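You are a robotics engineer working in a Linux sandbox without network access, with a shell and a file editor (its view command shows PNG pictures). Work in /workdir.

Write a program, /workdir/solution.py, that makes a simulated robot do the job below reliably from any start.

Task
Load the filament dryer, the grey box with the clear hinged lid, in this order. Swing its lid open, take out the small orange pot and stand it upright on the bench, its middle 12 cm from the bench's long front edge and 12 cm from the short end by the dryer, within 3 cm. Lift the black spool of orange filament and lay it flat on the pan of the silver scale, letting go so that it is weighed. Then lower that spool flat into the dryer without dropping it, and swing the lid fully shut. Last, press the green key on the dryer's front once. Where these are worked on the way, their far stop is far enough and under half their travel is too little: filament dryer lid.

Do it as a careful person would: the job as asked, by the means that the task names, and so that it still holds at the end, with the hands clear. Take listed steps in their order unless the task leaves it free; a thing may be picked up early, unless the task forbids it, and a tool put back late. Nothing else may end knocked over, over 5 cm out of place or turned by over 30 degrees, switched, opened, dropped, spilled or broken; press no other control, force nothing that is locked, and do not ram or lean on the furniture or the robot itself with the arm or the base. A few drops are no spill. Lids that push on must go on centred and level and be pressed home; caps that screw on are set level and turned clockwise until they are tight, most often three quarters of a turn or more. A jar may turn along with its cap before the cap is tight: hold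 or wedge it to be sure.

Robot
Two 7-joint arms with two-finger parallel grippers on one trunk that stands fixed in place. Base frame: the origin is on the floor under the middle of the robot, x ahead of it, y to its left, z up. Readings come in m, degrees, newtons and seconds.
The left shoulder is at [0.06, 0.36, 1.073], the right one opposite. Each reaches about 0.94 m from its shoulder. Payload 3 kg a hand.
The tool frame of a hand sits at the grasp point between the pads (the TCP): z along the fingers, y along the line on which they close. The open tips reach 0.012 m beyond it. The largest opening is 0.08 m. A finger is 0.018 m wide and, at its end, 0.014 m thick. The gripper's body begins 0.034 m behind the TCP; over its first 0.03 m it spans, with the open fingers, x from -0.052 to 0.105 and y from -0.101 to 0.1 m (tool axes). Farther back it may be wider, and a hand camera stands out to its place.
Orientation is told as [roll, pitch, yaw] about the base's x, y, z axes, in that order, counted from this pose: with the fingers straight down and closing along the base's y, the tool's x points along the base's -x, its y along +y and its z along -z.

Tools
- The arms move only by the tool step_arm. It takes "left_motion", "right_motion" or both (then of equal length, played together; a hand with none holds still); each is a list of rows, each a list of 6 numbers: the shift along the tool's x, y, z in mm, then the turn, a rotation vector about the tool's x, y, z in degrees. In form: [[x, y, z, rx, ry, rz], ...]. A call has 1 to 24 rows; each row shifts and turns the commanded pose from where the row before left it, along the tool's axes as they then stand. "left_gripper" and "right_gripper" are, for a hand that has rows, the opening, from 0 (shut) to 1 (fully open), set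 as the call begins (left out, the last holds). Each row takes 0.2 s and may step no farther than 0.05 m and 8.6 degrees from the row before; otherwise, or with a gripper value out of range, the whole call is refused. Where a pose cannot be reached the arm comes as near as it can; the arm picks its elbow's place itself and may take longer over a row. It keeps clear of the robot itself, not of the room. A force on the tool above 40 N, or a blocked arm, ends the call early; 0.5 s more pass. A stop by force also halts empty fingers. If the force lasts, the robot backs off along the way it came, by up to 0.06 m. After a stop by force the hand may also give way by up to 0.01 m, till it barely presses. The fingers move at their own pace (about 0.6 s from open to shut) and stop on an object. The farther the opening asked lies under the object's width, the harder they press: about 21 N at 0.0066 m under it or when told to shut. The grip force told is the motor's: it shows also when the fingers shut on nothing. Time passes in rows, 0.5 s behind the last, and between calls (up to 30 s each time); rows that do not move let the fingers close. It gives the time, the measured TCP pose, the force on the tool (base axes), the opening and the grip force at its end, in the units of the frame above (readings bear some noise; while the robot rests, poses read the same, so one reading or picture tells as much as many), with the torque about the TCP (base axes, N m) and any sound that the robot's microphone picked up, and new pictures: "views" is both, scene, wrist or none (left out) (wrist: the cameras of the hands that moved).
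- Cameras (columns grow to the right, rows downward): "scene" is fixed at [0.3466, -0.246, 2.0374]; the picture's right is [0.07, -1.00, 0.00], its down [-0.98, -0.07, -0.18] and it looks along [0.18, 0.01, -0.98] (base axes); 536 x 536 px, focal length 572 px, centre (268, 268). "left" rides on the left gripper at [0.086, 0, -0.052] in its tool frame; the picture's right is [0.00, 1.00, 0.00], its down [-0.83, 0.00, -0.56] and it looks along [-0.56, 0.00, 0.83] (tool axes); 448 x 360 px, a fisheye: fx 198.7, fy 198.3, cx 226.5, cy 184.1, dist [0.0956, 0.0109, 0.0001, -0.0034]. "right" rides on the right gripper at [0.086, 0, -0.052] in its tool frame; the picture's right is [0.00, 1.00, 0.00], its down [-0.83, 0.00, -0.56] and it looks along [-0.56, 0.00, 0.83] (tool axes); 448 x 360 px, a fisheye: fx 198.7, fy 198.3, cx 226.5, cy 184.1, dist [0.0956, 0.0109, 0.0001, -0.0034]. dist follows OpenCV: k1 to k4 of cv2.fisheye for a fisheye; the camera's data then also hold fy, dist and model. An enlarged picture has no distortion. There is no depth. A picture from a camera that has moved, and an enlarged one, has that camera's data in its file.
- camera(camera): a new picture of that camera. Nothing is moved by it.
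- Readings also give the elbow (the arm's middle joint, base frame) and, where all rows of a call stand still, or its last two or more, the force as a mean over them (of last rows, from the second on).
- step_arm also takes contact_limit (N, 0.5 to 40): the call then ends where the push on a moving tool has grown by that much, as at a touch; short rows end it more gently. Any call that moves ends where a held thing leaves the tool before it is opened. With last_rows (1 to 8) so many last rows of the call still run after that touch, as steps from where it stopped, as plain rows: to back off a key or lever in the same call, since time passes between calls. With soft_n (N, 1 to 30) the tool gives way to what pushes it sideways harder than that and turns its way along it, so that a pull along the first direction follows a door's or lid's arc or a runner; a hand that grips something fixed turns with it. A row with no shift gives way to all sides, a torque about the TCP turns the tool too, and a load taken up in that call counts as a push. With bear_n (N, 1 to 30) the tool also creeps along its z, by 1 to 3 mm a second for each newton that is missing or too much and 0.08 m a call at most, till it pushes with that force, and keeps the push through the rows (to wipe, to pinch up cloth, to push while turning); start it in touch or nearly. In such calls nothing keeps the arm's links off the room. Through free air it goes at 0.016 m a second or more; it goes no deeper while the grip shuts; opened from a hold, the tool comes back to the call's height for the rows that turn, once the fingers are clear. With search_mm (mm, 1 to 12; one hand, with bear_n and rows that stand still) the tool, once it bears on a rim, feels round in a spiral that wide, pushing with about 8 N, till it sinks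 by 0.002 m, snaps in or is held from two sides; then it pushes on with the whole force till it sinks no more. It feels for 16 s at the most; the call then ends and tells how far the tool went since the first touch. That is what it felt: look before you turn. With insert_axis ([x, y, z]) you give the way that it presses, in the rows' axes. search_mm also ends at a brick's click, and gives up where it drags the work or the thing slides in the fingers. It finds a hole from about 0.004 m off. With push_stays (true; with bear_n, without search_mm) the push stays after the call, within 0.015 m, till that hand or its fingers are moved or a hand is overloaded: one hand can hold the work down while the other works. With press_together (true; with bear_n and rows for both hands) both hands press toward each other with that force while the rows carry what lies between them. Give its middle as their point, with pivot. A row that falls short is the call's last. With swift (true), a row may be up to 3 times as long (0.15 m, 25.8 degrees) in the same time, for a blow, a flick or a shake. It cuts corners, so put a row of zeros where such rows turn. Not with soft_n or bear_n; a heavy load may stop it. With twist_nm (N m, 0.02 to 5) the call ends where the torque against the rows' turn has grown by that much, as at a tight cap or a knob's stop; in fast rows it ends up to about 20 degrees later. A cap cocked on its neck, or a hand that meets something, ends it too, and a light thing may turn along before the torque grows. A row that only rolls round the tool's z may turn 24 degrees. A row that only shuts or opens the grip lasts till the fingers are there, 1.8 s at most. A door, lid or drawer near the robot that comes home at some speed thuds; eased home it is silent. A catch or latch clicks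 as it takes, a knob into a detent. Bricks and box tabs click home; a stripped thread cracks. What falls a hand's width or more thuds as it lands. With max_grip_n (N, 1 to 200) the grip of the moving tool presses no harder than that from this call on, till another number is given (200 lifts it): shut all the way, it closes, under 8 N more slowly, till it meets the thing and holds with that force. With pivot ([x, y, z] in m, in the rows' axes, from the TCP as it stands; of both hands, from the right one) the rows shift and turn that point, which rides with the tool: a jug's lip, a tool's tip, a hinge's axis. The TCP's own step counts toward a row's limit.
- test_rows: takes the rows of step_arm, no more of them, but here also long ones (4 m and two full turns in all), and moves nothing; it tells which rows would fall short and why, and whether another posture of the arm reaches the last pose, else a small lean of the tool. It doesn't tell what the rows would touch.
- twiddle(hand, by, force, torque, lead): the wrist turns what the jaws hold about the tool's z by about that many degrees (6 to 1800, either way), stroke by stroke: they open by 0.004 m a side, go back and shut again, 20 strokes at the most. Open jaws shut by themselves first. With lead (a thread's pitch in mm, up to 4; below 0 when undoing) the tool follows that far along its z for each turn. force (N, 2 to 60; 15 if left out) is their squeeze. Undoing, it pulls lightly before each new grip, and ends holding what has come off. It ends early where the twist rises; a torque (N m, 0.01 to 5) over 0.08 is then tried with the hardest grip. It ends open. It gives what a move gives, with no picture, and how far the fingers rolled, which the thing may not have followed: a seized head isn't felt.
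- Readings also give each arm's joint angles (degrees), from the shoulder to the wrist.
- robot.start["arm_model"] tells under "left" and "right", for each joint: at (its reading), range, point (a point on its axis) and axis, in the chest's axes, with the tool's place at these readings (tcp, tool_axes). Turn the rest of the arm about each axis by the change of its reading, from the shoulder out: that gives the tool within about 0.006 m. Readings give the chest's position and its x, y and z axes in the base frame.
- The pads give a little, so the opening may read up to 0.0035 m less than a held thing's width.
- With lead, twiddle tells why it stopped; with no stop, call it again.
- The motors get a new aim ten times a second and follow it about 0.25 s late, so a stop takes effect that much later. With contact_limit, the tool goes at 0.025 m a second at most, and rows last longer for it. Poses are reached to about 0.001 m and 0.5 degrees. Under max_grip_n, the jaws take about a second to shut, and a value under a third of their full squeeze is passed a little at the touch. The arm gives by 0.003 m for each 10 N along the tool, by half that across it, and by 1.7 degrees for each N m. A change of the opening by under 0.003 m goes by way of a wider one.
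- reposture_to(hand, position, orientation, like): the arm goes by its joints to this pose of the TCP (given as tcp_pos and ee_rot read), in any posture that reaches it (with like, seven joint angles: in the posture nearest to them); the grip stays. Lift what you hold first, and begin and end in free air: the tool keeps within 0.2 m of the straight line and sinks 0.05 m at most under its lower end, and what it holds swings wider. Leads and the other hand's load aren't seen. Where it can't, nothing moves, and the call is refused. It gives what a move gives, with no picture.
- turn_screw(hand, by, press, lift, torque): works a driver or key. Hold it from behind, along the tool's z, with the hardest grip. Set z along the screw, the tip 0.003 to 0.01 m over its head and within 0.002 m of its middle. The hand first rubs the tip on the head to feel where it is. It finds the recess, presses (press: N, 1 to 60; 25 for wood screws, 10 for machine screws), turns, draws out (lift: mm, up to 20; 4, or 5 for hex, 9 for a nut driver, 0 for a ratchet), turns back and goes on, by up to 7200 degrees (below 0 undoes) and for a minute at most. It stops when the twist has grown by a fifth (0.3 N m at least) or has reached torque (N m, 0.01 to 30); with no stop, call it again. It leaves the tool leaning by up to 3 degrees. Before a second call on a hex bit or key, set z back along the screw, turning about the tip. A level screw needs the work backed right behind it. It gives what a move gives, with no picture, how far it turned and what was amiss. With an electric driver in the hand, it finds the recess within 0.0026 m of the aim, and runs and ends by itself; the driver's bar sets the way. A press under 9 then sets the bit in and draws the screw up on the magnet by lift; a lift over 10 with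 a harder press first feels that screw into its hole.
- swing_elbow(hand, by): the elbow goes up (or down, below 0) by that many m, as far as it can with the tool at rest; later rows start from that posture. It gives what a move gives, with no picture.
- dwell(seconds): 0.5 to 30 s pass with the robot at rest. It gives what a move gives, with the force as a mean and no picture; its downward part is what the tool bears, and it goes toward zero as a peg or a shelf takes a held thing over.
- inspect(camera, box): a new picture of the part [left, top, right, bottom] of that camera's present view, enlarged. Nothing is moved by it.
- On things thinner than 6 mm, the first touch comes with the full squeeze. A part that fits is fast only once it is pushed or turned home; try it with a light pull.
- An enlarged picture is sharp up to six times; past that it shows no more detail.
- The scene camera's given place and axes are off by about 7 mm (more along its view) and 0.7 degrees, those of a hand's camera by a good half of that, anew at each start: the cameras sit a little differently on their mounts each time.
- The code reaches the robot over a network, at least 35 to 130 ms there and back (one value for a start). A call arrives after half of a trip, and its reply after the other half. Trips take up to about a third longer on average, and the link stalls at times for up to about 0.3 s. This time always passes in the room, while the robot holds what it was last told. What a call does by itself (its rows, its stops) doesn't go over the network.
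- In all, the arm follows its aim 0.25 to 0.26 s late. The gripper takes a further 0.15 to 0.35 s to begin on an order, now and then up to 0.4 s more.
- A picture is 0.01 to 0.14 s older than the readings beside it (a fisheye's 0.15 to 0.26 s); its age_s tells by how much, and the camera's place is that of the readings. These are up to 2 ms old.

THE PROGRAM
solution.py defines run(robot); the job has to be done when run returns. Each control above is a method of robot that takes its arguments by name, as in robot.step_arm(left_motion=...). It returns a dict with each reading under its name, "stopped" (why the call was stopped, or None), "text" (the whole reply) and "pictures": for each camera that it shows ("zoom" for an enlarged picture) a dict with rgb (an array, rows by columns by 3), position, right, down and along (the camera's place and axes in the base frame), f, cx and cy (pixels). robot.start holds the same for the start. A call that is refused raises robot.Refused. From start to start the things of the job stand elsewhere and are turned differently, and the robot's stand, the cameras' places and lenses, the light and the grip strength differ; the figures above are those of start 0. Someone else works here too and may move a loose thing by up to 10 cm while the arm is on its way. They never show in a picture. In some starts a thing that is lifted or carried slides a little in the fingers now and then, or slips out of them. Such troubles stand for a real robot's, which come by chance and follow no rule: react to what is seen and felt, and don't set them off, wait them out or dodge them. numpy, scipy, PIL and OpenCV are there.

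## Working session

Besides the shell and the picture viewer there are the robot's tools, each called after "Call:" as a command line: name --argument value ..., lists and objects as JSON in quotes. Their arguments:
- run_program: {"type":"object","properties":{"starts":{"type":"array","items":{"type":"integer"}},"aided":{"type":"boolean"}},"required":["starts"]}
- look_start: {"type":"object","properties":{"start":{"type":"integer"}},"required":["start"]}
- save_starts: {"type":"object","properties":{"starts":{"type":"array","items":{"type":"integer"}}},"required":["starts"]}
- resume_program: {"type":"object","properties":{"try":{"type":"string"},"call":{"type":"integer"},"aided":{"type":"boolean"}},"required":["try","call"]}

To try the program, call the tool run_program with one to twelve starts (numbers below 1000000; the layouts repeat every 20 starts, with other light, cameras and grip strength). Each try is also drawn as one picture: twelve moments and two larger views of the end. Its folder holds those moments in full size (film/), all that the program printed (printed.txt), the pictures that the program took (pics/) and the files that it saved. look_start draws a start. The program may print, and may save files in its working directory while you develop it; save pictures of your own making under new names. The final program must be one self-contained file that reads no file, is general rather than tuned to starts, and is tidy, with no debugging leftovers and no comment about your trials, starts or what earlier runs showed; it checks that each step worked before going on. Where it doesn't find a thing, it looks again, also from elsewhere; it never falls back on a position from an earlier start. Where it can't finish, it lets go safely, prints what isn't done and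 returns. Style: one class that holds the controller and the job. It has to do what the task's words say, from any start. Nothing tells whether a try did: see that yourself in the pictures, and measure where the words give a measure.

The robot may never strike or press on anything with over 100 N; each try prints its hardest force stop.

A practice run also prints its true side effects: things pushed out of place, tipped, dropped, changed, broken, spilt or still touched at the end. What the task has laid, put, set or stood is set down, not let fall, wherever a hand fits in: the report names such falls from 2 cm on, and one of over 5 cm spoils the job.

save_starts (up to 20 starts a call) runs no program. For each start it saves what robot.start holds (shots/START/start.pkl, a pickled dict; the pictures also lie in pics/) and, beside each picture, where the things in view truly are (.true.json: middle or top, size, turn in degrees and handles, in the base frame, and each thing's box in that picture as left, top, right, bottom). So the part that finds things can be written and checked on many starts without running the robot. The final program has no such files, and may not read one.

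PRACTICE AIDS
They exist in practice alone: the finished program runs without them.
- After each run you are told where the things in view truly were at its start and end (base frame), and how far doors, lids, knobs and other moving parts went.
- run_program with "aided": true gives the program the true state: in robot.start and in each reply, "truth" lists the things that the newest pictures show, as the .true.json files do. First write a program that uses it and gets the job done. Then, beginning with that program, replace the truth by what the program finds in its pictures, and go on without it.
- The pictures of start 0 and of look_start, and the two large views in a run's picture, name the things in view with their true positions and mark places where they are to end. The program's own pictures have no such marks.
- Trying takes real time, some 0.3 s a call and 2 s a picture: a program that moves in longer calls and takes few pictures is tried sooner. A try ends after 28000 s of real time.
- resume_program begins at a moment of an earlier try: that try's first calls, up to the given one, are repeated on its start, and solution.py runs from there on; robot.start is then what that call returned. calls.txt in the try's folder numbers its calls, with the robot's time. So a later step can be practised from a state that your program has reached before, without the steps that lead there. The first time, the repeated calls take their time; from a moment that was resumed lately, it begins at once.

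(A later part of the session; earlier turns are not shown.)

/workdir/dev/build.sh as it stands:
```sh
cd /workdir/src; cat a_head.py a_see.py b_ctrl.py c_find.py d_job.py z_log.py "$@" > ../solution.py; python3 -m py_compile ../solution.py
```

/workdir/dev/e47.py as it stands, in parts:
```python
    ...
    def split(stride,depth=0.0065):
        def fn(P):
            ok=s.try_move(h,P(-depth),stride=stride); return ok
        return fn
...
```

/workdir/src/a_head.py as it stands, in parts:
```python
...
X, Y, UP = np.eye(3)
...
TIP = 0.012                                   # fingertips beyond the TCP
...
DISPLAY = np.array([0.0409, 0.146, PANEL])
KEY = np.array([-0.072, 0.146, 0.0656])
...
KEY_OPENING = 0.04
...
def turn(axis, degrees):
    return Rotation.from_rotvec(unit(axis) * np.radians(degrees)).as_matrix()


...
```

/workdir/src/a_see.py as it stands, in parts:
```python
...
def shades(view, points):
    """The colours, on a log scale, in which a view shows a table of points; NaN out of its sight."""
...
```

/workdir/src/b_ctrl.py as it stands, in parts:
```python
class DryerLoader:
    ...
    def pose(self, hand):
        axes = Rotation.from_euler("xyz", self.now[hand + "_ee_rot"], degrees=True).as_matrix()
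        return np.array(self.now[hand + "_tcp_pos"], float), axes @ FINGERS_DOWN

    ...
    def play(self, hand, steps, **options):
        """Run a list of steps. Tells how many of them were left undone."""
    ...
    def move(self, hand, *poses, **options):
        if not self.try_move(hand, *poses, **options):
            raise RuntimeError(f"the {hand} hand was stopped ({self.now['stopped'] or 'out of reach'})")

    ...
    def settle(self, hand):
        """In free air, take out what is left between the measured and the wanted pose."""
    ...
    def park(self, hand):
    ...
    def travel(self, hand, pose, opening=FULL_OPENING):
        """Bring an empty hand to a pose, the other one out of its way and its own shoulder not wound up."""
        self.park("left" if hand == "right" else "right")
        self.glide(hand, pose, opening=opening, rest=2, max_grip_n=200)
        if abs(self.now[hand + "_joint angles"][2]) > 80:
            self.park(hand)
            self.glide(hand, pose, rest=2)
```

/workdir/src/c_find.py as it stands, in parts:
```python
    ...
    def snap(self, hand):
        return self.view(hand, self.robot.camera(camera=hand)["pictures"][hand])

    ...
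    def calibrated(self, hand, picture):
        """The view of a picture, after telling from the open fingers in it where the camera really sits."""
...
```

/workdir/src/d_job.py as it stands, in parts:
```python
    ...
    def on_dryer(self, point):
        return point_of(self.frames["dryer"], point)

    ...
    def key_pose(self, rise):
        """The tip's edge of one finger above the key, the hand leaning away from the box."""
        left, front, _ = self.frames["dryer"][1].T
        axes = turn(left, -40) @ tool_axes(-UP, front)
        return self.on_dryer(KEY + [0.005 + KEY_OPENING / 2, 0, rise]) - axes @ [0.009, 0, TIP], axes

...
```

```bash
cd /workdir; cat src/b_ctrl.py src/c_find.py
```

```text
class DryerLoader:
    def __init__(self, robot):
        self.robot = robot
        self.now = robot.start
        self.aim = {hand: self.pose(hand) for hand in ("left", "right")}
        self.shoulder = {hand: np.add(robot.start["chest position"], model["point"][1])
                         for hand, model in robot.start["arm_model"].items()}
        self.camera_at = dict.fromkeys(self.aim, CAMERA_AT)
        self.camera_turn = dict.fromkeys(self.aim, np.zeros(3))
        self.parked = set()
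        self.frames = {}
        self.bench_z = self.lid_angle = self.idle_display = None
        self.lid_posture = ELBOW_UP
        self.key_clicked = False

    # ------------------------------------------------------------------ moving

    def pose(self, hand):
        axes = Rotation.from_euler("xyz", self.now[hand + "_ee_rot"], degrees=True).as_matrix()
        return np.array(self.now[hand + "_tcp_pos"], float), axes @ FINGERS_DOWN

    def opening(self, hand):
        return self.now[hand + "_opening"]

    def spare_reach(self, hand, position, axes):
        """How much farther the arm could stretch at this pose."""
        offset = position - WRIST_BACK * axes[:, 2] - self.shoulder[hand]
        along = offset @ axes[:, 2]
        across = np.linalg.norm(offset - along * axes[:, 2])
        return WRIST_REACH - np.hypot(along, across - WRIST_SIDE)

    @staticmethod
    def steps(start, poses, stride, spin):
        """The poses that lead from start through the given ones in short steps."""
        result = []
        for position, axes in poses:
            shift = position - start[0]
            twist = Rotation.from_matrix(start[1].T @ axes).as_rotvec()
            n = int(np.ceil(max(np.linalg.norm(shift) / stride, np.degrees(np.linalg.norm(twist)) / spin, 1)))
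            result += [(start[0] + shift * i / n, start[1] @ Rotation.from_rotvec(twist * i / n).as_matrix())
                       for i in range(1, n + 1)]
            start = position, axes
        return result

    def play(self, hand, steps, **options):
        """Run a list of steps. Tells how many of them were left undone."""
        self.parked.discard(hand)
        for first in range(0, len(steps), 24):
            part = steps[first:first + 24]
            rows = [np.r_[within(a, b[0]) * 1000, Rotation.from_matrix(a[1].T @ b[1]).as_rotvec(degrees=True)].tolist()
                    for a, b in zip([self.aim[hand]] + part, part)]
            self.now = self.robot.step_arm(**{hand + "_motion": rows}, **options)
            if self.now["stopped"] or "out of reach" in self.now["text"]:
                self.aim[hand] = self.nearest_step(hand, part)
                row = re.search(r"row (\d+)", self.now["stopped"] or "")
                return len(steps) - first - (int(row[1]) - 1 if row else 0)
            self.aim[hand] = part[-1]
        return 0

    def nearest_step(self, hand, steps):
        """Where the commanded pose lies after a call that ended early."""
        position, axes = self.pose(hand)
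        if "row's line" not in self.now["text"]:
            return position, axes
        fine = self.steps(self.aim[hand], steps, 0.0005, 0.2)
        return min(fine, key=lambda step: np.linalg.norm(step[0] - position) + 0.05 * np.linalg.norm(step[1] - axes))

    def try_move(self, hand, *poses, stride=0.04, spin=7.0, opening=None, rest=0, **options):
        """Move through the poses and rest for some rows. Tells whether the hand got there."""
        steps = self.steps(self.aim[hand], poses, stride, spin)
        if opening is not None:
            options[hand + "_gripper"] = opening / FULL_OPENING
        return not self.play(hand, steps + steps[-1:] * rest, **options)

    def move(self, hand, *poses, **options):
        if not self.try_move(hand, *poses, **options):
            raise RuntimeError(f"the {hand} hand was stopped ({self.now['stopped'] or 'out of reach'})")

    def feel_along(self, hand, poses):
        """Follow poses in touch with something, going on after a brief catch. Tells how many were not reached."""
        steps = self.steps(self.aim[hand], poses, 0.04, 7.0)
        for _ in range(8):
            undone = self.play(hand, steps, contact_limit=9)
            if not undone or np.linalg.norm(self.now[hand + "_ft_force"]) > 6:
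                break
            steps = steps[-undone:]
        return min(undone, len(poses))

    def settle(self, hand):
        """In free air, take out what is left between the measured and the wanted pose."""
        wanted = self.aim[hand]
        for _ in range(3):
            measured = self.pose(hand)
            if np.linalg.norm(measured[0] - wanted[0]) < 0.0008:
                break
            self.aim[hand] = measured
            self.move(hand, wanted, rest=1)

    def set_fingers(self, hand, opening, force=200):
        self.try_move(hand, self.aim[hand], opening=opening, rest=3, max_grip_n=force)
        return self.opening(hand)

    def back_off(self, hand, distance):
        self.move(hand, shifted(self.aim[hand], -distance * self.aim[hand][1][:, 2]), stride=0.02, rest=2)

    def reposture(self, hand, pose, like):
        orientation = Rotation.from_matrix(pose[1] @ FINGERS_DOWN).as_euler("xyz", degrees=True)
        self.now = self.robot.reposture_to(hand=hand, position=pose[0].tolist(),
                                           orientation=orientation.tolist(), like=list(like))
        self.aim[hand] = self.pose(hand)

    def upright_axes(self, hand, position, roll):
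        """Fingers down; at roll 0 the camera is on the shoulder's side, at 180 on the far side."""
        side = 1 if hand == "right" else -1
        return turn(UP, bearing(position - self.shoulder[hand]) + side * roll) @ FINGERS_DOWN

    def wrist_roll(self, hand, pose):
        quaternion = Rotation.from_matrix(pose[1] @ self.upright_axes(hand, pose[0], 0).T).as_quat()
        roll = 2 * np.degrees(np.arctan2(quaternion[2], quaternion[3])) * (1 if hand == "right" else -1)
        return (roll + 110) % 360 - 110

    def leaning_pose(self, hand, position, roll, lean):
        """The fingers lean away from the shoulder by so many degrees."""
        outward = level(position - self.shoulder[hand])
        return position, turn(np.cross(outward, UP), lean) @ self.upright_axes(hand, position, roll)

    def swing_round(self, hand, start, end):
        """Poses from start to end that roll the wrist the way its joint allows."""
        rolls = [self.wrist_roll(hand, pose) for pose in (start, end)]
        leans = [Rotation.from_matrix(pose[1] @ self.upright_axes(hand, pose[0], roll).T).as_rotvec()
                 for pose, roll in zip((start, end), rolls)]
        n = int(np.ceil(max(abs(rolls[1] - rolls[0]) / 14, np.linalg.norm(end[0] - start[0]) / 0.08, 1)))
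        poses = []
        for t in np.linspace(0, 1, n + 1):
            position, roll, lean = ((1 - t) * a + t * b for a, b in ((start[0], end[0]), rolls, leans))
            poses.append((position, Rotation.from_rotvec(lean).as_matrix() @ self.upright_axes(hand, position, roll)))
        return poses

    def aloft(self, hand, pose):
        """The pose raised above all that stands on the bench and drawn away from the dryer's lid."""
        rise = max(0.0, self.bench_z + 0.22 - pose[0][2])
        pose = shifted(pose, rise * (UP + 0.3 * unit(level(self.shoulder[hand] - pose[0]))))
        if "dryer" in self.frames:
            x, y, _ = within(self.frames["dryer"], pose[0])
            if abs(x) < 0.2 and y < 0.07:
                pose = shifted(pose, (0.07 - y) * self.frames["dryer"][1][:, 1])
        return pose

    def glide(self, hand, pose, **options):
        way = self.swing_round(hand, self.aloft(hand, self.aim[hand]), self.aloft(hand, pose))
        self.move(hand, *way, pose, **options)

    def park(self, hand):
        if hand in self.parked:
            return
        side = np.sign(self.shoulder[hand][1])
        pose = self.leaning_pose(hand, self.shoulder[hand] + [0.42, 0.04 * side, 0.08], 120, 0)
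        self.glide(hand, pose)
        if abs(self.now[hand + "_joint angles"][2]) > 30:
            self.reposture(hand, pose, ELBOW_UP)
        self.parked.add(hand)

    def travel(self, hand, pose, opening=FULL_OPENING):
        """Bring an empty hand to a pose, the other one out of its way and its own shoulder not wound up."""
        self.park("left" if hand == "right" else "right")
        self.glide(hand, pose, opening=opening, rest=2, max_grip_n=200)
        if abs(self.now[hand + "_joint angles"][2]) > 80:
            self.park(hand)
            self.glide(hand, pose, rest=2)

    # ------------------------------------------------------------------ looking

    def view(self, hand, picture):
        tool = self.pose(hand)
        mend = Rotation.from_rotvec(tool[1] @ self.camera_turn[hand]).as_matrix()
        return {**picture, "tool": tool, "position": tool[0] + mend @ tool[1] @ self.camera_at[hand],
                "axes": mend @ np.column_stack([picture[axis] for axis in ("right", "down", "along")])}

    def snap(self, hand):
        return self.view(hand, self.robot.camera(camera=hand)["pictures"][hand])

    def zoom(self, hand):
        return self.view(hand, self.robot.inspect(camera=hand, box=ZOOM_BOX)["pictures"]["zoom"])

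    def calibrated(self, hand, picture):
        """The view of a picture, after telling from the open fingers in it where the camera really sits."""
        view = self.view(hand, picture)
        tool, ticks = view["tool"], np.arange(-0.018, 0.019, 0.0015)
        frames = [shifted(tool, view["axes"] @ shift) for shift in itertools.product(ticks, ticks, 1.5 * ticks)]
        seen = fit([view], FINGERTIPS, [best_of(view, FINGERTIPS, frames)], [0.1] * 3, (0.002, 0.001))
        if seen.share > 0.75:
            self.camera_at[hand] = self.camera_at[hand] - within(tool, seen.frame[0])
        return self.view(hand, picture)

    def survey(self):
        """Wide views of the bench from both hands."""
        views = []
        for hand, place, roll, lean in (("left", [0.5, -0.14, 0.08], 70, 10), ("right", [0.4, 0.14, 0.15], 10, 0),
                                        ("right", [0.6, 0.12, 0.08], 150, 30)):
            self.travel(hand, self.leaning_pose(hand, self.shoulder[hand] + place, roll, lean))
            views.append(self.calibrated(hand, self.snap(hand)))
        return views

    def spot(self, name, views):
        """Note where in wide views a thing seems to be."""
        near, reach = np.array([0.65, 0, self.bench_z]), 0.6
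        yaws = np.arange(0, 360, 4) if SEARCHES[name].has_front else [0]
        if name == "bench corner":
            near, reach = self.on_dryer(0.55 * Y), 0.5
            yaws = bearing(self.frames["dryer"][1][:, 0]) + np.add.outer([-90, 180], np.arange(-20, 21, 2)).ravel()
        elif name == "pot":
            near, reach = self.ground(self.frames[name][0]), 0.22
        self.frames[name] = search(views, SEARCHES[name].outlines[0], near, reach, yaws, 0.004)

    def in_well(self, position):
        return max(abs(within(self.frames["dryer"], position)[:2])) < WELL_HALF

    def ground(self, position):
        """The point of the well's floor, the scale's pan or the bench that lies under a position."""
        on_pan = (abs(within(self.frames["scale"], position)[:2]) < 0.09).all()
        return level(position) + UP * (self.bench_z + (WELL_FLOOR if self.in_well(position) else on_pan * PAN_HEIGHT))

    def recognise(self, name, view, rise=0):
        """Whether the view shows the thing near its noted place. If so, its place is noted anew."""
        how, (origin, axes) = SEARCHES[name], self.frames[name]
        yaws = bearing(axes[:, 0]) + np.arange(-30, 31, 3) if how.has_front else [0]
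        near = self.ground(origin) if name in HEIGHT else level(origin) + self.bench_z * UP
        fits = [locate(view, outline, near, yaws, how.rise + rise) for outline in how.outlines]
        for seen in fits: self.log(name, view, seen.frame, seen.share)
        seen = max(fits, key=lambda result: result.share)
        if seen.share >= how.share:
            self.frames[name] = seen.frame
        return seen.share >= how.share

    def still_there(self, name, view):
        """Whether the view shows the thing at its noted place, though the fingers may hide a part of it."""
        seen = fit([view], SEARCHES[name].outlines[0], [self.frames[name]], [0.01, 0.01])
        self.log(name + "?", view, seen.frame, seen.share)
        return seen.share > 0.35 and np.linalg.norm(seen.frame[0] - self.frames[name][0]) < 0.006

    def look_pose(self, hand, target, distance, roll):
        outward = level(target - self.shoulder[hand])
        slant = np.interp(np.linalg.norm(outward), [0.45, 0.85], [-18, 18]) + np.interp(roll, [60, 155], [18, 0])
        wanted = turn(np.cross(outward, UP), slant) @ -UP
        axes = self.upright_axes(hand, target, roll)
        sight = axes @ turn(Y, -CAMERA_SLANT) @ UP
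        axes = turn(np.cross(sight, wanted), np.degrees(np.arccos(sight @ wanted))) @ axes
        return target - distance * wanted - axes @ CAMERA_AT, axes

    def find(self, name, rolls=(155, 110), rise=0):
        """Look closely at a thing: where it was noted, then from another side, then where a new survey shows it."""
        how = SEARCHES[name]
        for surveyed in (False, True):
            if surveyed:
                self.spot(name, self.survey())
            for roll, farther in zip(rolls, (0, 0.04)):
                target = point_of(self.frames[name], how.middle)
                hand = "left" if name == "spool" and target[1] > 0.03 else "right"
                self.travel(hand, self.look_pose(hand, target, how.distance + farther, roll))
                view = self.zoom(hand)
                if self.recognise(name, view, rise):
                    return view
        raise RuntimeError(f"the {name} was not found")

    def measure_dryer(self):
        """Two looks at the shut dryer from different sides tell the bench's height and how the camera is turned."""
        views, frames = [], []
        for rolls, rise in (((155, 135), 0.02), ((70, 85), 0)):
            views.append(self.find("dryer", rolls, rise))
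            frames.append(self.frames["dryer"])
            self.bench_z = frames[0][0][2]
        both = fit(views, SHUT_DRYER, frames, [0.1, 0.1, 0.1, 0, 0, 1] + [0.0015] * 3)
        self.log("dryer*", views[-1], both.frame, both.share)
        self.log("turn", None, np.degrees(both.camera_turn).round(2).tolist(), 0)
        if np.linalg.norm(frames[0][0] - frames[1][0]) > 0.012 or both.share < 0.7:
            raise RuntimeError("the two looks at the dryer disagree")
        self.frames["dryer"], self.bench_z = both.frame, both.frame[0][2]
        self.camera_turn["right"] = both.camera_turn

    def seen_lid_angle(self, view, angles):
        """The angle, near one of these, at which the view shows the lid's gasket, and the share of it that is seen."""
        seen = fit([view], GASKET, [best_of(view, GASKET, [self.lid_frame(angle) for angle in angles])], [0, 0, 0, 1])
        angle = np.degrees(np.arctan2(*seen.frame[1][2, 1:]))
        self.log("lid", view, angle, seen.share)
        return angle, seen.share

    def find_lid(self):
        """Find the dryer and how far its lid is open."""
        self.find("dryer")
        for roll in (90, 60):
            self.travel("right", self.look_pose("right", self.on_dryer([0, -0.01, 0.17]), 0.34, roll))
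            view = self.snap("right")
            for angles, enough in ((np.arange(30, 115, 0.5), 0.45), (np.arange(0, 30, 0.5), 0.25)):
                self.lid_angle, share = self.seen_lid_angle(view, angles)
                if share > enough:
                    return self.lid_angle
        raise RuntimeError("the lid was not found")

    def knows_the_bench(self):
        return "pot" in self.frames

    def look_round(self):
        views = [self.calibrated(hand, self.robot.start["pictures"][hand]) for hand in self.aim]
        self.bench_z = bench_height(views)
        views += self.survey()
        self.bench_z = bench_height(views)
        for name in ("dryer", "scale", "spool", "bench corner"):
            self.spot(name, views)
        self.measure_dryer()
        self.find("bench corner")
        self.frames["pot"] = self.on_dryer(WELL_FLOOR * UP), np.eye(3)
```

```bash
cd /workdir; cat src/d_job.py; cat src/z_log.py
```

```text
    # ------------------------------------------------------------------ the lid

    def on_dryer(self, point):
        return point_of(self.frames["dryer"], point)

    def lid_frame(self, angle):
        return self.on_dryer(HINGE), self.frames["dryer"][1] @ turn(X, angle)

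    def prop_pose(self, angle, x, y, z, pitch, roll, opening):
        """The lower fingertip at a point of the lid's frame, pitched toward the lid's underside.

        Rolled by 90 degrees the lower finger is the left one, and the other passes beside the lid."""
        lid = self.lid_frame(angle)
        axes = lid[1] @ turn(X, -pitch) @ tool_axes(-Y, X) @ turn(UP, roll)
        return point_of(lid, [x, y, z]) + axes @ [0, opening / 2, -TIP], axes

    def hook_pose(self, angle, y, z, pitch):
        """The upper fingertip at a point of the lid's frame under the middle of the handle."""
        return self.prop_pose(angle, 0, y, z, pitch, 0, -HOOK_OPENING)

    def lid_path(self):
        """The way from before the shut lid to the upright one, as pairs of an opening and a pose.

        The upper finger lifts the handle, the lower one takes over under the lid's edge and pushes it up."""
        def prop(opening, keys, counts):
            return [(opening, self.prop_pose(*key, opening)) for key in between(keys, counts)]

        hook = between([(0, 0.227, 0.017, -45), (3, 0.226, 0.022, -44), (12, 0.221, 0.0235, -35),
                        (38, 0.216, 0.0245, 3)], [9, 5, 10])
        return ([(HOOK_OPENING, self.hook_pose(*key)) for key in [BEFORE_HANDLE, *hook]]
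                + prop(0.013, [(33, 0, 0.216, 0.007, 0, 0), (33, 0, 0.223, 0.008, 10, 0),
                               (33, 0, 0.224, 0.011, 22, 0)], [3, 3])
                + prop(0.02, [(33, 0, 0.225, 0.011, 22, 0), (33, 0, 0.226, 0.0105, 33, 0)], [3])
                + prop(0.05, [(30, 0, 0.218, 0.0105, 30, 0), (34, -0.01, 0.229, 0.0105, 41, 0),
                              (40, -0.1, 0.229, 0.0105, 41, 0), (40, -0.1, 0.222, 0.003, 33, 90),
                              (55, -0.1, 0.21, 0.005, 48, 90), (70, -0.1, 0.19, 0.008, 66, 90),
                              (LID_UPRIGHT, -0.1, 0.18, 0.01, 82, 90)], [2, 4, 14, 5, 5, 5]))

    def follow_lid(self, path):
        """Follow a lid path as far as it goes. Tells how many of its poses were reached."""
        reached = 0
        for opening, stretch in itertools.groupby(path, key=lambda pair: pair[0]):
            poses = [pose for _, pose in stretch]
            if abs(self.opening("right") - opening) > 0.003:
                self.set_fingers("right", opening)
            undone = self.feel_along("right", poses)
            reached += len(poses) - undone
            if undone:
                break
        return reached

    def lid_is_open(self):
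        return self.find_lid() > 75

    def lid_is_shut(self):
        return self.find_lid() < 4

    def open_lid(self):
        if self.lid_angle > 4:
            self.shut_lid()
        path = self.lid_path()
        self.travel("right", self.hook_pose(*ABOVE_HANDLE), HOOK_OPENING)
        self.settle("right")
        self.move("right", path[0][1], contact_limit=4)
        self.settle("right")
        reached = self.follow_lid(path)
        if reached < len(path):
            self.follow_lid(path[reached::-1])
            raise RuntimeError("the hand was caught while it lifted the lid")
        self.back_off("right", 0.07)
        self.lid_posture = self.now["right_joint angles"]

    def shut_lid(self):
        """Pull the lid forward by its skirt till it leans on a finger, then let it down the way it came up."""
        def at_skirt(z, opening=0.04):
            return self.prop_pose(self.lid_angle, LID_SKIRT + opening / 2, 0.18, z, 86, 90, opening)

        self.reposture("right", at_skirt(-0.22), self.lid_posture)
        self.move("right", at_skirt(-0.07), opening=0.04, rest=2)
        angle, share = self.seen_lid_angle(self.snap("right"), self.lid_angle + np.arange(-10, 10, 0.5))
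        if share > 0.3:
            self.lid_angle = angle
        self.move("right", at_skirt(-0.02))
        self.settle("right")
        self.try_move("right", at_skirt(0.009), contact_limit=3)
        if not 0.001 < self.set_fingers("right", 0, force=5) < 0.01:
            self.set_fingers("right", 0.04)
            raise RuntimeError("the fingers missed the lid's skirt")
        (hinge, lid), (position, axes) = self.lid_frame(0), self.aim["right"]
        swings = [turn(lid[:, 0], -angle) for angle in np.linspace(0, self.lid_angle - 55, 12)[1:]]
        self.feel_along("right", [(hinge + swing @ (position - hinge), swing @ axes) for swing in swings])
        path = self.lid_path()[::-1]
        reached = 10 + self.follow_lid(path[10:])
        if reached < len(path):
            self.follow_lid(path[reached::-1])
            raise RuntimeError("the hand was caught while it let the lid down")
        self.move("right", self.hook_pose(*ABOVE_HANDLE))

    # ------------------------------------------------------------------ carrying

    def hold_pose(self, hand, name, foot, roll, lean):
        """The fingertips just inside the pot or the spool's bore; lean turns the upright tool about its own axes."""
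        position = foot + UP * (HEIGHT[name] - HOLD_DEPTH[name])
        return position, self.upright_axes(hand, position, roll) @ lean

    def has_room(self, hand, pose):
        """Whether the arm reaches the pose and a little above, its gripper clear of the bench, box and lid."""
        if min(self.spare_reach(hand, *shifted(pose, rise * UP)) for rise in (0, 0.09)) < 0.006:
            return False
        body = pose[0] + GRIPPER_BODY @ pose[1].T
        x, y, z = within(self.frames["dryer"], body).T
        if not self.in_well(pose[0]):
            return z.min() > 0.04
        beyond = np.maximum(abs(x), abs(y)) - WELL_HALF
        floor = np.select([beyond < -0.005, beyond < 0.04], [WELL_FLOOR + 0.01, WELL_RIM + 0.003], WELL_RIM + 0.025)
        return (z > floor).all() and within(self.lid_frame(self.lid_angle), body)[:, 2].max() < -0.01

    def plan_carry(self, name, goal, hands):
        """A hand, the least lean and the rolls with which there is room at the thing and at its goal."""
        if name == "spool":
            leans = [(forward, 0) for forward in range(0, 35, 2)]
        else:
            leans = sorted(itertools.product(range(-42, 43, 3), (0, -8, 8, -16, 16)),
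                           key=lambda lean: abs(lean[0] - 6) + 2 * abs(lean[1]))
        rolls = sorted(range(-60, 206, 5), key=lambda roll: abs(roll - 130))
        for (forward, sideways), hand in itertools.product(leans, hands):
            lean = turn(Y, forward) @ turn(X, sideways)
            pick, place = (next((roll for roll in rolls
                                 if self.has_room(hand, self.hold_pose(hand, name, foot, roll, lean))), None)
                           for foot in (self.frames[name][0], goal))
            if None not in (pick, place):
                self.log("plan", None, (hand, forward, sideways, pick, place), 0)
                return hand, lean, pick, place
        raise RuntimeError(f"the {name} cannot be carried to its place within the arms' reach")

    def holds(self, hand, name):
        return abs(self.opening(hand) - SPREAD[name]) < 0.004

    def pick_up(self, name, goal):
        """Hold the thing from inside with spread fingers. Gives the plan for carrying it."""
        for _ in range(3):
            hand, lean, pick, place = self.plan_carry(name, goal, ["right"] if name == "pot" else ["right", "left"])
            grasp = self.hold_pose(hand, name, self.seat(name), pick, lean)
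            self.travel(hand, shifted(grasp, 0.035 * UP), 0)
            if self.still_there(name, self.snap(hand)):
                break
            self.find(name)
        else:
            raise RuntimeError(f"the {name} is not where it was seen")
        self.move(hand, shifted(grasp, 0.025 * UP))
        self.settle(hand)
        self.move(hand, grasp, stride=0.004, contact_limit=4)
        self.set_fingers(hand, SPREAD[name] + (0.0115 if name == "pot" else 0.02))
        if not self.holds(hand, name):
            self.set_fingers(hand, 0)
            raise RuntimeError(f"the fingers did not get hold of the {name}")
        return hand, lean, pick, place

    def seat(self, name):
        """Where the thing stands: on the ground under it, unless it was seen well off that."""
        seen = self.frames[name][0]
        return self.ground(seen) if abs(self.ground(seen) - seen)[2] < 0.007 else seen

    def way_out(self, foot):
        """Places for the foot of a carried thing from above where it stands to the open bench."""
        low = level(foot) + UP * (self.bench_z + CARRY_HEIGHT)
        x, y, _ = within(self.frames["dryer"], foot)
        if max(abs(x), abs(y)) > 0.24:
            return [low]
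        return [self.on_dryer(point) for point in ([x, y, WELL_RIM + 0.02], [x / 2, 0.2, WELL_RIM + 0.02],
                                                   [x / 2, 0.28, CARRY_HEIGHT + 0.03])]

    def carry(self, name, goal):
        """Set the thing down at the goal. If something is in the way, it is put back."""
        hand, lean, pick, place = self.pick_up(name, goal)
        out, back = self.way_out(self.frames[name][0]), self.way_out(goal)[::-1]
        stops = [(foot, pick) for foot in out] + [((out[-1] + back[0]) / 2, (pick + place) / 2)]
        route = [self.hold_pose(hand, name, *stop, lean) for stop in stops + [(foot, place) for foot in back]]
        start, end = self.aim[hand], self.hold_pose(hand, name, goal, place, lean)
        try:
            self.move(hand, route[0], stride=0.012)
            self.move(hand, *route[1:], stride=0.025, spin=5)
            self.settle(hand)
            self.move(hand, shifted(end, 0.018 * UP), contact_limit=4)
        except RuntimeError:
            end = start
            if self.holds(hand, name):
                nearest = min(range(len(route)), key=lambda i: np.linalg.norm(route[i][0] - self.aim[hand][0]))
                self.try_move(hand, *route[nearest::-1], stride=0.02, spin=5)
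            raise
        finally:
            self.let_go(hand, name, end[0][2])

    def let_go(self, hand, name, height):
        """Lower what the hand holds till it stands, which should be with the TCP at that height, and free it."""
        if self.holds(hand, name):
            below = level(self.aim[hand][0]) + (height - 0.012) * UP, self.aim[hand][1]
            self.try_move(hand, below, stride=0.003, contact_limit=5 if name == "spool" else 2.5)
        self.frames[name] = self.ground(self.aim[hand][0]), np.eye(3)
        self.set_fingers(hand, 0)
        self.try_move(hand, shifted(self.aim[hand], 0.035 * UP), stride=0.012)

    def stands_at(self, name, goal, tolerance):
        self.find(name)
        off = self.frames[name][0] - goal
        return np.linalg.norm(level(off)) < tolerance and abs(off[2]) < 0.008

    # ------------------------------------------------------------------ the pot and the spool

    def pot_goal(self):
        return point_of(self.frames["bench corner"], [POT_FROM_EDGES, POT_FROM_EDGES, 0])

    def pan(self):
        """The middle of the pan, a little away from the scale's key."""
        return point_of(self.frames["scale"], [0.002, -0.005, PAN_HEIGHT])

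    def pot_stands(self):
        return self.stands_at("pot", self.pot_goal(), 0.015)

    def pot_still_stands(self):
        return self.stands_at("pot", self.pot_goal(), 0.026)

    def spool_is_on_scale(self):
        return self.stands_at("spool", self.pan(), 0.015)

    def spool_is_in_dryer(self):
        return self.stands_at("spool", self.on_dryer(WELL_FLOOR * UP), 0.02)

    def keep_lid_open(self):
        if not self.achieve(self.lid_is_open, self.open_lid):
            raise RuntimeError("the lid does not stay open")

    def stand_pot(self):
        if self.in_well(self.frames["pot"][0]):
            self.keep_lid_open()
        self.carry("pot", self.pot_goal())

    def weigh_spool(self):
        if np.linalg.norm(self.frames["spool"][0] - self.pan()) > 0.16:
            self.find("scale")
        self.carry("spool", self.pan())
        self.now = self.robot.dwell(seconds=2)

    def load_spool(self):
        self.keep_lid_open()
        self.carry("spool", self.on_dryer(WELL_FLOOR * UP))

    # ------------------------------------------------------------------ the key

    def key_pose(self, rise):
        """The tip's edge of one finger above the key, the hand leaning away from the box."""
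        left, front, _ = self.frames["dryer"][1].T
        axes = turn(left, -40) @ tool_axes(-UP, front)
        return self.on_dryer(KEY + [0.005 + KEY_OPENING / 2, 0, rise]) - axes @ [0.009, 0, TIP], axes

    def dryer_is_on(self):
        """Whether the key has clicked or the display has changed since it was first read."""
        self.find("dryer")
        self.travel("right", self.key_pose(0.05), KEY_OPENING)
        grid = DISPLAY + np.arange(-42, 43)[None, :, None] * 0.001 * X + np.arange(-11, 12)[:, None, None] * 0.001 * Y
        origin, axes = self.frames["dryer"]
        display = np.nan_to_num(shades(self.snap("right"), origin + grid @ axes.T)[..., 0]).astype("f")
        if self.idle_display is None:
            self.idle_display = display[3:-3, 3:-3]
        likeness = cv2.matchTemplate(display, self.idle_display, cv2.TM_CCOEFF_NORMED).max()
        self.log("display", None, likeness, self.key_clicked)
        return self.key_clicked or likeness < 0.78

    def press_key(self):
        self.settle("right")
        self.move("right", self.key_pose(0.005), contact_limit=4)
        down = self.aim["right"][1].T @ -UP
        self.play("right", [self.aim["right"]] * 7, bear_n=6, insert_axis=down.tolist())
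        self.key_clicked = "click" in self.now["text"]
        self.aim["right"] = self.pose("right")
        self.move("right", self.key_pose(0.05), stride=0.03)

    # ------------------------------------------------------------------ the job

    def achieve(self, is_done, act):
        """Act till a look shows that it is done. Tells whether it is."""
        for attempt in range(ATTEMPTS + 1):
            try:
                if is_done():
                    return True
                if attempt < ATTEMPTS:
                    act()
            except (RuntimeError, self.robot.Refused) as trouble:
                print(f"Trouble: {trouble}.")
                self.get_clear()
        return False

    def get_clear(self):
        for hand in set(self.aim) - self.parked:
            self.aim[hand] = self.pose(hand)
            self.try_move(hand, shifted(self.aim[hand], -0.04 * self.aim[hand][1][:, 2]), contact_limit=15)

    def hands_are_parked(self):
        return self.parked == set(self.aim)

    def park_hands(self):
        for hand in self.aim:
            self.park(hand)

    def run(self):
        job = [("find the things", self.knows_the_bench, self.look_round),
               ("open the lid", self.lid_is_open, self.open_lid),
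               ("stand the pot on the bench", self.pot_stands, self.stand_pot),
               ("weigh the spool", self.spool_is_on_scale, self.weigh_spool),
               ("put the spool in the dryer", self.spool_is_in_dryer, self.load_spool),
               ("shut the lid", self.lid_is_shut, self.shut_lid),
               ("check the pot", self.pot_still_stands, self.stand_pot),
               ("press the key", self.dryer_is_on, self.press_key)]
        while job and self.achieve(*job[0][1:]):
            job.pop(0)
        undone = [step[0] for step in job]
        if not self.achieve(self.hands_are_parked, self.park_hands):
            undone.append("take the hands away")
        print("Not done: " + "; ".join(undone) if undone else "The dryer is loaded and switched on.")

    def log(self, *args):
        pass


def run(robot):
    DryerLoader(robot).run()


import sys as _sys, json as _json, pickle as _pickle
class _Spy:
    def __init__(s, r): s.r = r; s.start = r.start; s.Refused = r.Refused; s.n = 0; s.f = open('log.txt', 'w'); s.truth = []
    def __getattr__(s, name):
        fn = getattr(s.r, name)
        def call(**kw):
            out = fn(**kw); s.n += 1
            f = _sys._getframe(1); st = []
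            while f and f.f_code.co_name != '<module>': st.append(f.f_code.co_name); f = f.f_back
            st = [x for x in st[::-1] if x not in ('run', 'play', 'try_move', 'move', '_run_code', '_run_module_as_main', 'achieve', '<lambda>')]
            line = f"{s.n} {'>'.join(st)} {name}"
            if 'time_s' in out:
                hs = [h for h in ('left', 'right') if h + '_motion' in kw] or ['right']
                h = hs[-1]
                extra = [x[:170] for x in out['text'].split('\n') if not x.startswith(('time_s', 'left_', 'right_', 'chest', 'left joints', 'right joints'))]
                line += f" {h[0]} t={out['time_s']} p={out[h+'_tcp_pos']} F={out[h+'_ft_force']} T={out[h+'_torque']} w={out[h+'_opening']}/{out[h+'_finger_force']} q={[round(v) for v in out[h+'_joint angles']]} {extra or ''}"
            if out.get('pictures') and 'truth' in out:
                s.truth.append((s.n, st, out['truth'])); _json.dump(s.truth, open('truth.json', 'w'))
            s.f.write(line + '\n'); s.f.flush()
            return out
        return call
_TN = {'dryer': 'filament dryer well', 'dryer*': 'filament dryer well', 'scale': 'kitchen scale pan', 'spool': 'part-used orange filament spool', 'pot': 'printed desiccant pot', 'lid': 'filament dryer lid'}
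def _log(self, name, view, frame, share):
    s = self.robot; T = {t['name']: t for t in s.truth[-1][2]} if s.truth else {}; t = T.get(_TN.get(name.strip('?')))
    if view is not None:
        with open('views.pkl', 'ab') as fh: _pickle.dump((s.n, name, {**view, 'rgb': cv2.imencode('.png', view['rgb'])[1]}, frame, share, dict(self.frames), t), fh)
    if isinstance(frame, tuple) and len(frame) == 2:
        txt = f"{np.round(frame[0], 4).tolist()} yaw {bearing(frame[1][:, 0]):.2f}"
        if t:
            c = np.array(t.get('centre', t.get('top')), float); c[2] = t['foot_top_z'][0] if name.strip('?') in HEIGHT else 0.76
            txt += f" err {np.round((frame[0] - c) * 1000, 1).tolist()} tilt {t.get('tilt')}"
    else: txt = f"{frame} true {t and t.get('now')}"
    s.f.write(f"    # {name} {txt} share {share:.2f}\n"); s.f.flush()
DryerLoader.log = _log
def run(robot):
    DryerLoader(_Spy(robot)).run()
```

```bash
cd /workdir; ls dev | head -100; echo; cat dev/e47.py; echo ------; cat dev/e48.py; echo -----; cat dev/keystat.py; ls runs 2>/dev/null | tail -20; ls
```

```text
build.sh
cal.py
d.py
e1.py
e10.py
e11.py
e12.py
e2.py
e20.py
e21.py
e22.py
e23.py
e24.py
e25.py
e3.py
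e30.py
e31.py
e32.py
e4.py
e40.py
e41.py
e42.py
e43.py
e44.py
e45.py
e46.py
e47.py
e48.py
e5.py
e6.py
e7.py
e8.py
e9.py
geo.py
keystat.py
kh.py
lg.sh
lib.py
m0.png
m1.png
m2.png
m3.png
m4.png
mk.sh
mont.py
o.png
o2.py
o3.py
o4.py
o5.py
o6.py
o7.py
o8.py
o9.py
off.py
p1.py
p2.py
s.png
sheet.py
sum.py
t1.py
t2.py
t3.py
t4.py
t5.py
t6.py
truth.py
vis.py



def run(robot):
    import json
    s=DryerLoader(robot); h='right'; s.bench_z=0.76
    T={t['name']:t for t in robot.start['truth']}
    c=np.array(T['filament dryer well']['top']); c[2]=0.76
    s.frames['dryer']=c,turn(UP,45)
    s.calibrated(h,robot.start['pictures'][h])
    rng=np.random.default_rng(int(abs(robot.start['right_tcp_pos'][0])*1e4+abs(robot.start['left_tcp_pos'][1])*1e4))
    s.park(h); s.travel(h,s.key_pose(0.05),KEY_OPENING); s.settle(h)
    grid = DISPLAY + np.arange(-42, 43)[None, :, None] * 0.001 * X + np.arange(-11, 12)[:, None, None] * 0.001 * Y
    def bright():
        g=np.exp(np.nan_to_num(shades(s.snap(h), c + grid @ turn(UP,45).T)[...,1]))-20
        return int(((g>130).sum(1)>6).sum())
    def clicks(): return ''.join(l for l in s.now['text'].split('\n') if 'heard' in l).count('click')
    big=bright(); on=False; rec=[]
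    def split(stride,depth=0.0065):
        def fn(P):
            ok=s.try_move(h,P(-depth),stride=stride); return ok
        return fn
    def bear(P):
        s.play(h,[s.aim[h]]*7,bear_n=6,insert_axis=(s.aim[h][1].T @ -UP).tolist()); s.aim[h]=s.pose(h); return True
    styles={'bear':bear,'s2':split(0.002),'s3':split(0.003),'s4':split(0.0042)}
    for k in range(44):
        tag=list(styles)[k%4]
        off=np.r_[rng.normal(0,0.001,2),rng.uniform(-0.001,0.001)]
        P=lambda rise: shifted(s.key_pose(rise),off)
        s.move(h,P(0.006),stride=0.006,rest=1); c0=clicks()
        if k%3==0: s.settle(h)
        p0=s.now['right_tcp_pos']
        ok=styles[tag](P); c1=clicks(); p=s.now['right_tcp_pos']; F=s.now['right_ft_force']
        s.move(h,P(0.05),stride=0.03); c2=clicks()
        b=bright(); new=b<0.72*big
        rec.append(dict(tag=tag,ok=ok,hit=bool(new!=on),clicks=[c0,c1,c2],b=b,big=big,p0=p0,p=p,F=F,off=off.tolist())); on=new
        json.dump(rec,open('rec.json','w'))
------


def run(robot):
    import json
    s=DryerLoader(robot); h='right'; s.bench_z=0.76
    T={t['name']:t for t in robot.start['truth']}
    c=np.array(T['filament dryer lid']['centre'])+[0.0042,-0.0042,0]; c[2]=0.76
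    s.frames['dryer']=c,turn(UP,45); left,front,_=turn(UP,45).T
    s.calibrated(h,robot.start['pictures'][h])
    rng=np.random.default_rng(int(abs(robot.start['right_tcp_pos'][0])*1e4+abs(robot.start['left_tcp_pos'][1])*1e4))
    s.park(h); s.travel(h,s.key_pose(0.05),KEY_OPENING); s.settle(h)
    grid = DISPLAY + np.arange(-42, 43)[None, :, None] * 0.001 * X + np.arange(-11, 12)[:, None, None] * 0.001 * Y
    def bright():
        g=np.exp(np.nan_to_num(shades(s.snap(h), c + grid @ turn(UP,45).T)[...,1]))-20
        return int(((g>130).sum(1)>6).sum())
    def clicks(): return ''.join(l for l in s.now['text'].split('\n') if 'heard' in l).count('click')
    big=bright(); on=False; rec=[]
    def geo(roll,corner):
        axes=turn(front,-roll)@s.key_pose(0)[1]
        return lambda rise,off: (s.on_dryer(KEY+rise*UP)+off-axes@corner,axes)
    def slow(P,op): return s.try_move(h,P(-0.0065),stride=0.0015)
    def finger(P,op): return s.try_move(h,s.aim[h],opening=0.044,rest=2)
    styles={'outer':(geo(15,[0.009,-0.0287,TIP]),0.04,0.006,slow),
            'inner':(geo(15,[0.009,0.02,TIP]),0.04,0.006,slow),
            'shut':(geo(15,[0.009,-0.0087,TIP]),0.0,0.006,slow),
            'finger':(geo(35,[0.009,-0.0237,TIP]),0.01,-0.002,finger)}
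    for k in range(48):
        tag=list(styles)[k%4]; G,op,r0,act=styles[tag]
        off=np.r_[rng.normal(0,0.001,2),rng.uniform(-0.001,0.001)]
        P=lambda rise: G(rise,off)
        s.move(h,P(0.035),opening=op); s.move(h,P(r0),stride=0.006,rest=1,contact_limit=8); c0=clicks()
        s.settle(h); c0+=clicks()
        p0=s.now['right_tcp_pos']
        ok=act(P,op); c1=clicks(); p=s.now['right_tcp_pos']; F=s.now['right_ft_force']; w=s.now['right_opening']; c2=0
        if tag=='finger': s.try_move(h,s.aim[h],opening=op,rest=2); c2=clicks()
        s.move(h,P(0.04),s.key_pose(0.05),stride=0.03); c2+=clicks()
        b=bright(); new=b<0.72*big
        rec.append(dict(tag=tag,ok=ok,hit=bool(new!=on),clicks=[c0,c1,c2],b=b,big=big,p0=p0,p=p,F=F,w=w,off=off.tolist())); on=new
        json.dump(rec,open('rec.json','w'))
-----
import sys,glob,json,numpy as np,collections
R=collections.defaultdict(list)
for f in sorted(glob.glob('runs/'+sys.argv[1]+'*/rec.json')):
    r=json.load(open(f)); print(f[5:-9], r[0]['big'], sorted(collections.Counter(x['b'] for x in r).items()))
    for x in r:
        R[x['tag']].append(x)
        if not x['hit'] or sum(x['clicks'])!=1 or not x['ok']: print('   ',x['tag'],x['hit'],x['ok'],x['clicks'],x['b'],x['p0'],x['p'],x['F'])
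for t,r in R.items(): print(t,len(r),'miss',sum(not x['hit'] for x in r),'multi',sum(sum(x['clicks'])>1 for x in r),'F',np.percentile([x['F'][2] for x in r],[0,50,100]))
040_start5
041_start5
042_start5
043_start5
044_start0
044_start1
044_start10
044_start11
044_start2
044_start4
044_start5
044_start6
044_start7
044_start9
045_start0
045_start1
045_start10
045_start2
045_start5
045_start9
__pycache__
dev
old
pics
runs
shots
solution.py
src
start0
```

```bash
cd /workdir; cat > dev/e49.py <<'EOF'


def run(robot):
    import json
    s=DryerLoader(robot); h='right'; s.bench_z=0.76
    T={t['name']:t for t in robot.start['truth']}
    c=np.array(T['filament dryer lid']['centre'])+[0.0042,-0.0042,0]; c[2]=0.76
    s.frames['dryer']=c,turn(UP,45); left,front,_=turn(UP,45).T
    s.calibrated(h,robot.start['pictures'][h])
    rng=np.random.default_rng(7+int(abs(robot.start['right_tcp_pos'][0])*1e4+abs(robot.start['left_tcp_pos'][1])*1e4))
    s.park(h); s.travel(h,s.key_pose(0.05),KEY_OPENING); s.settle(h)
    grid = DISPLAY + np.arange(-42, 43)[None, :, None] * 0.001 * X + np.arange(-11, 12)[:, None, None] * 0.001 * Y
    def bright():
        g=np.exp(np.nan_to_num(shades(s.snap(h), c + grid @ turn(UP,45).T)[...,1]))-20
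        return int(((g>130).sum(1)>6).sum())
    def clicks(): return ''.join(l for l in s.now['text'].split('\n') if 'heard' in l).count('click')
    big=bright(); on=False; rec=[]
    def geo(roll,corner):
        axes=turn(front,-roll)@s.key_pose(0)[1]
        return lambda rise,off: (s.on_dryer(KEY+rise*UP)+off-axes@corner,axes)
    def bear(n,rows):
        def fn(P):
            u=s.play(h,[s.aim[h]]*rows,bear_n=n,insert_axis=(s.aim[h][1].T @ -UP).tolist()); s.aim[h]=s.pose(h); return not u
        return fn
    outer=geo(15,[0.009,-0.0287,TIP]); edge=geo(0,[0.009,-0.025,TIP])
    styles={'out6':(outer,bear(6,7)),'out10':(outer,bear(10,5)),'edge10':(edge,bear(10,5)),'out4':(outer,bear(4.5,9))}
    for k in range(48):
        tag=list(styles)[k%4]; G,act=styles[tag]
        off=np.r_[rng.normal(0,0.001,2),rng.uniform(-0.001,0.001)]
        P=lambda rise: G(rise,off)
        s.move(h,P(0.03),P(0.012),stride=0.02,rest=1); c0=clicks()
        s.move(h,P(0.005),contact_limit=4); c0+=clicks()
        p0=s.now['right_tcp_pos']
        ok=act(P); c1=clicks(); p=s.now['right_tcp_pos']; F=s.now['right_ft_force']; w=s.now['right_opening']
        s.move(h,P(0.04),s.key_pose(0.05),stride=0.03); c2=clicks()
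        b=bright(); new=b<0.72*big
        rec.append(dict(tag=tag,ok=ok,hit=bool(new!=on),clicks=[c0,c1,c2],b=b,big=big,p0=p0,p=p,F=F,w=w,off=off.tolist())); on=new
        json.dump(rec,open('rec.json','w'))
EOF
bash dev/build.sh ../dev/e49.py
```

```text
(no output)
```

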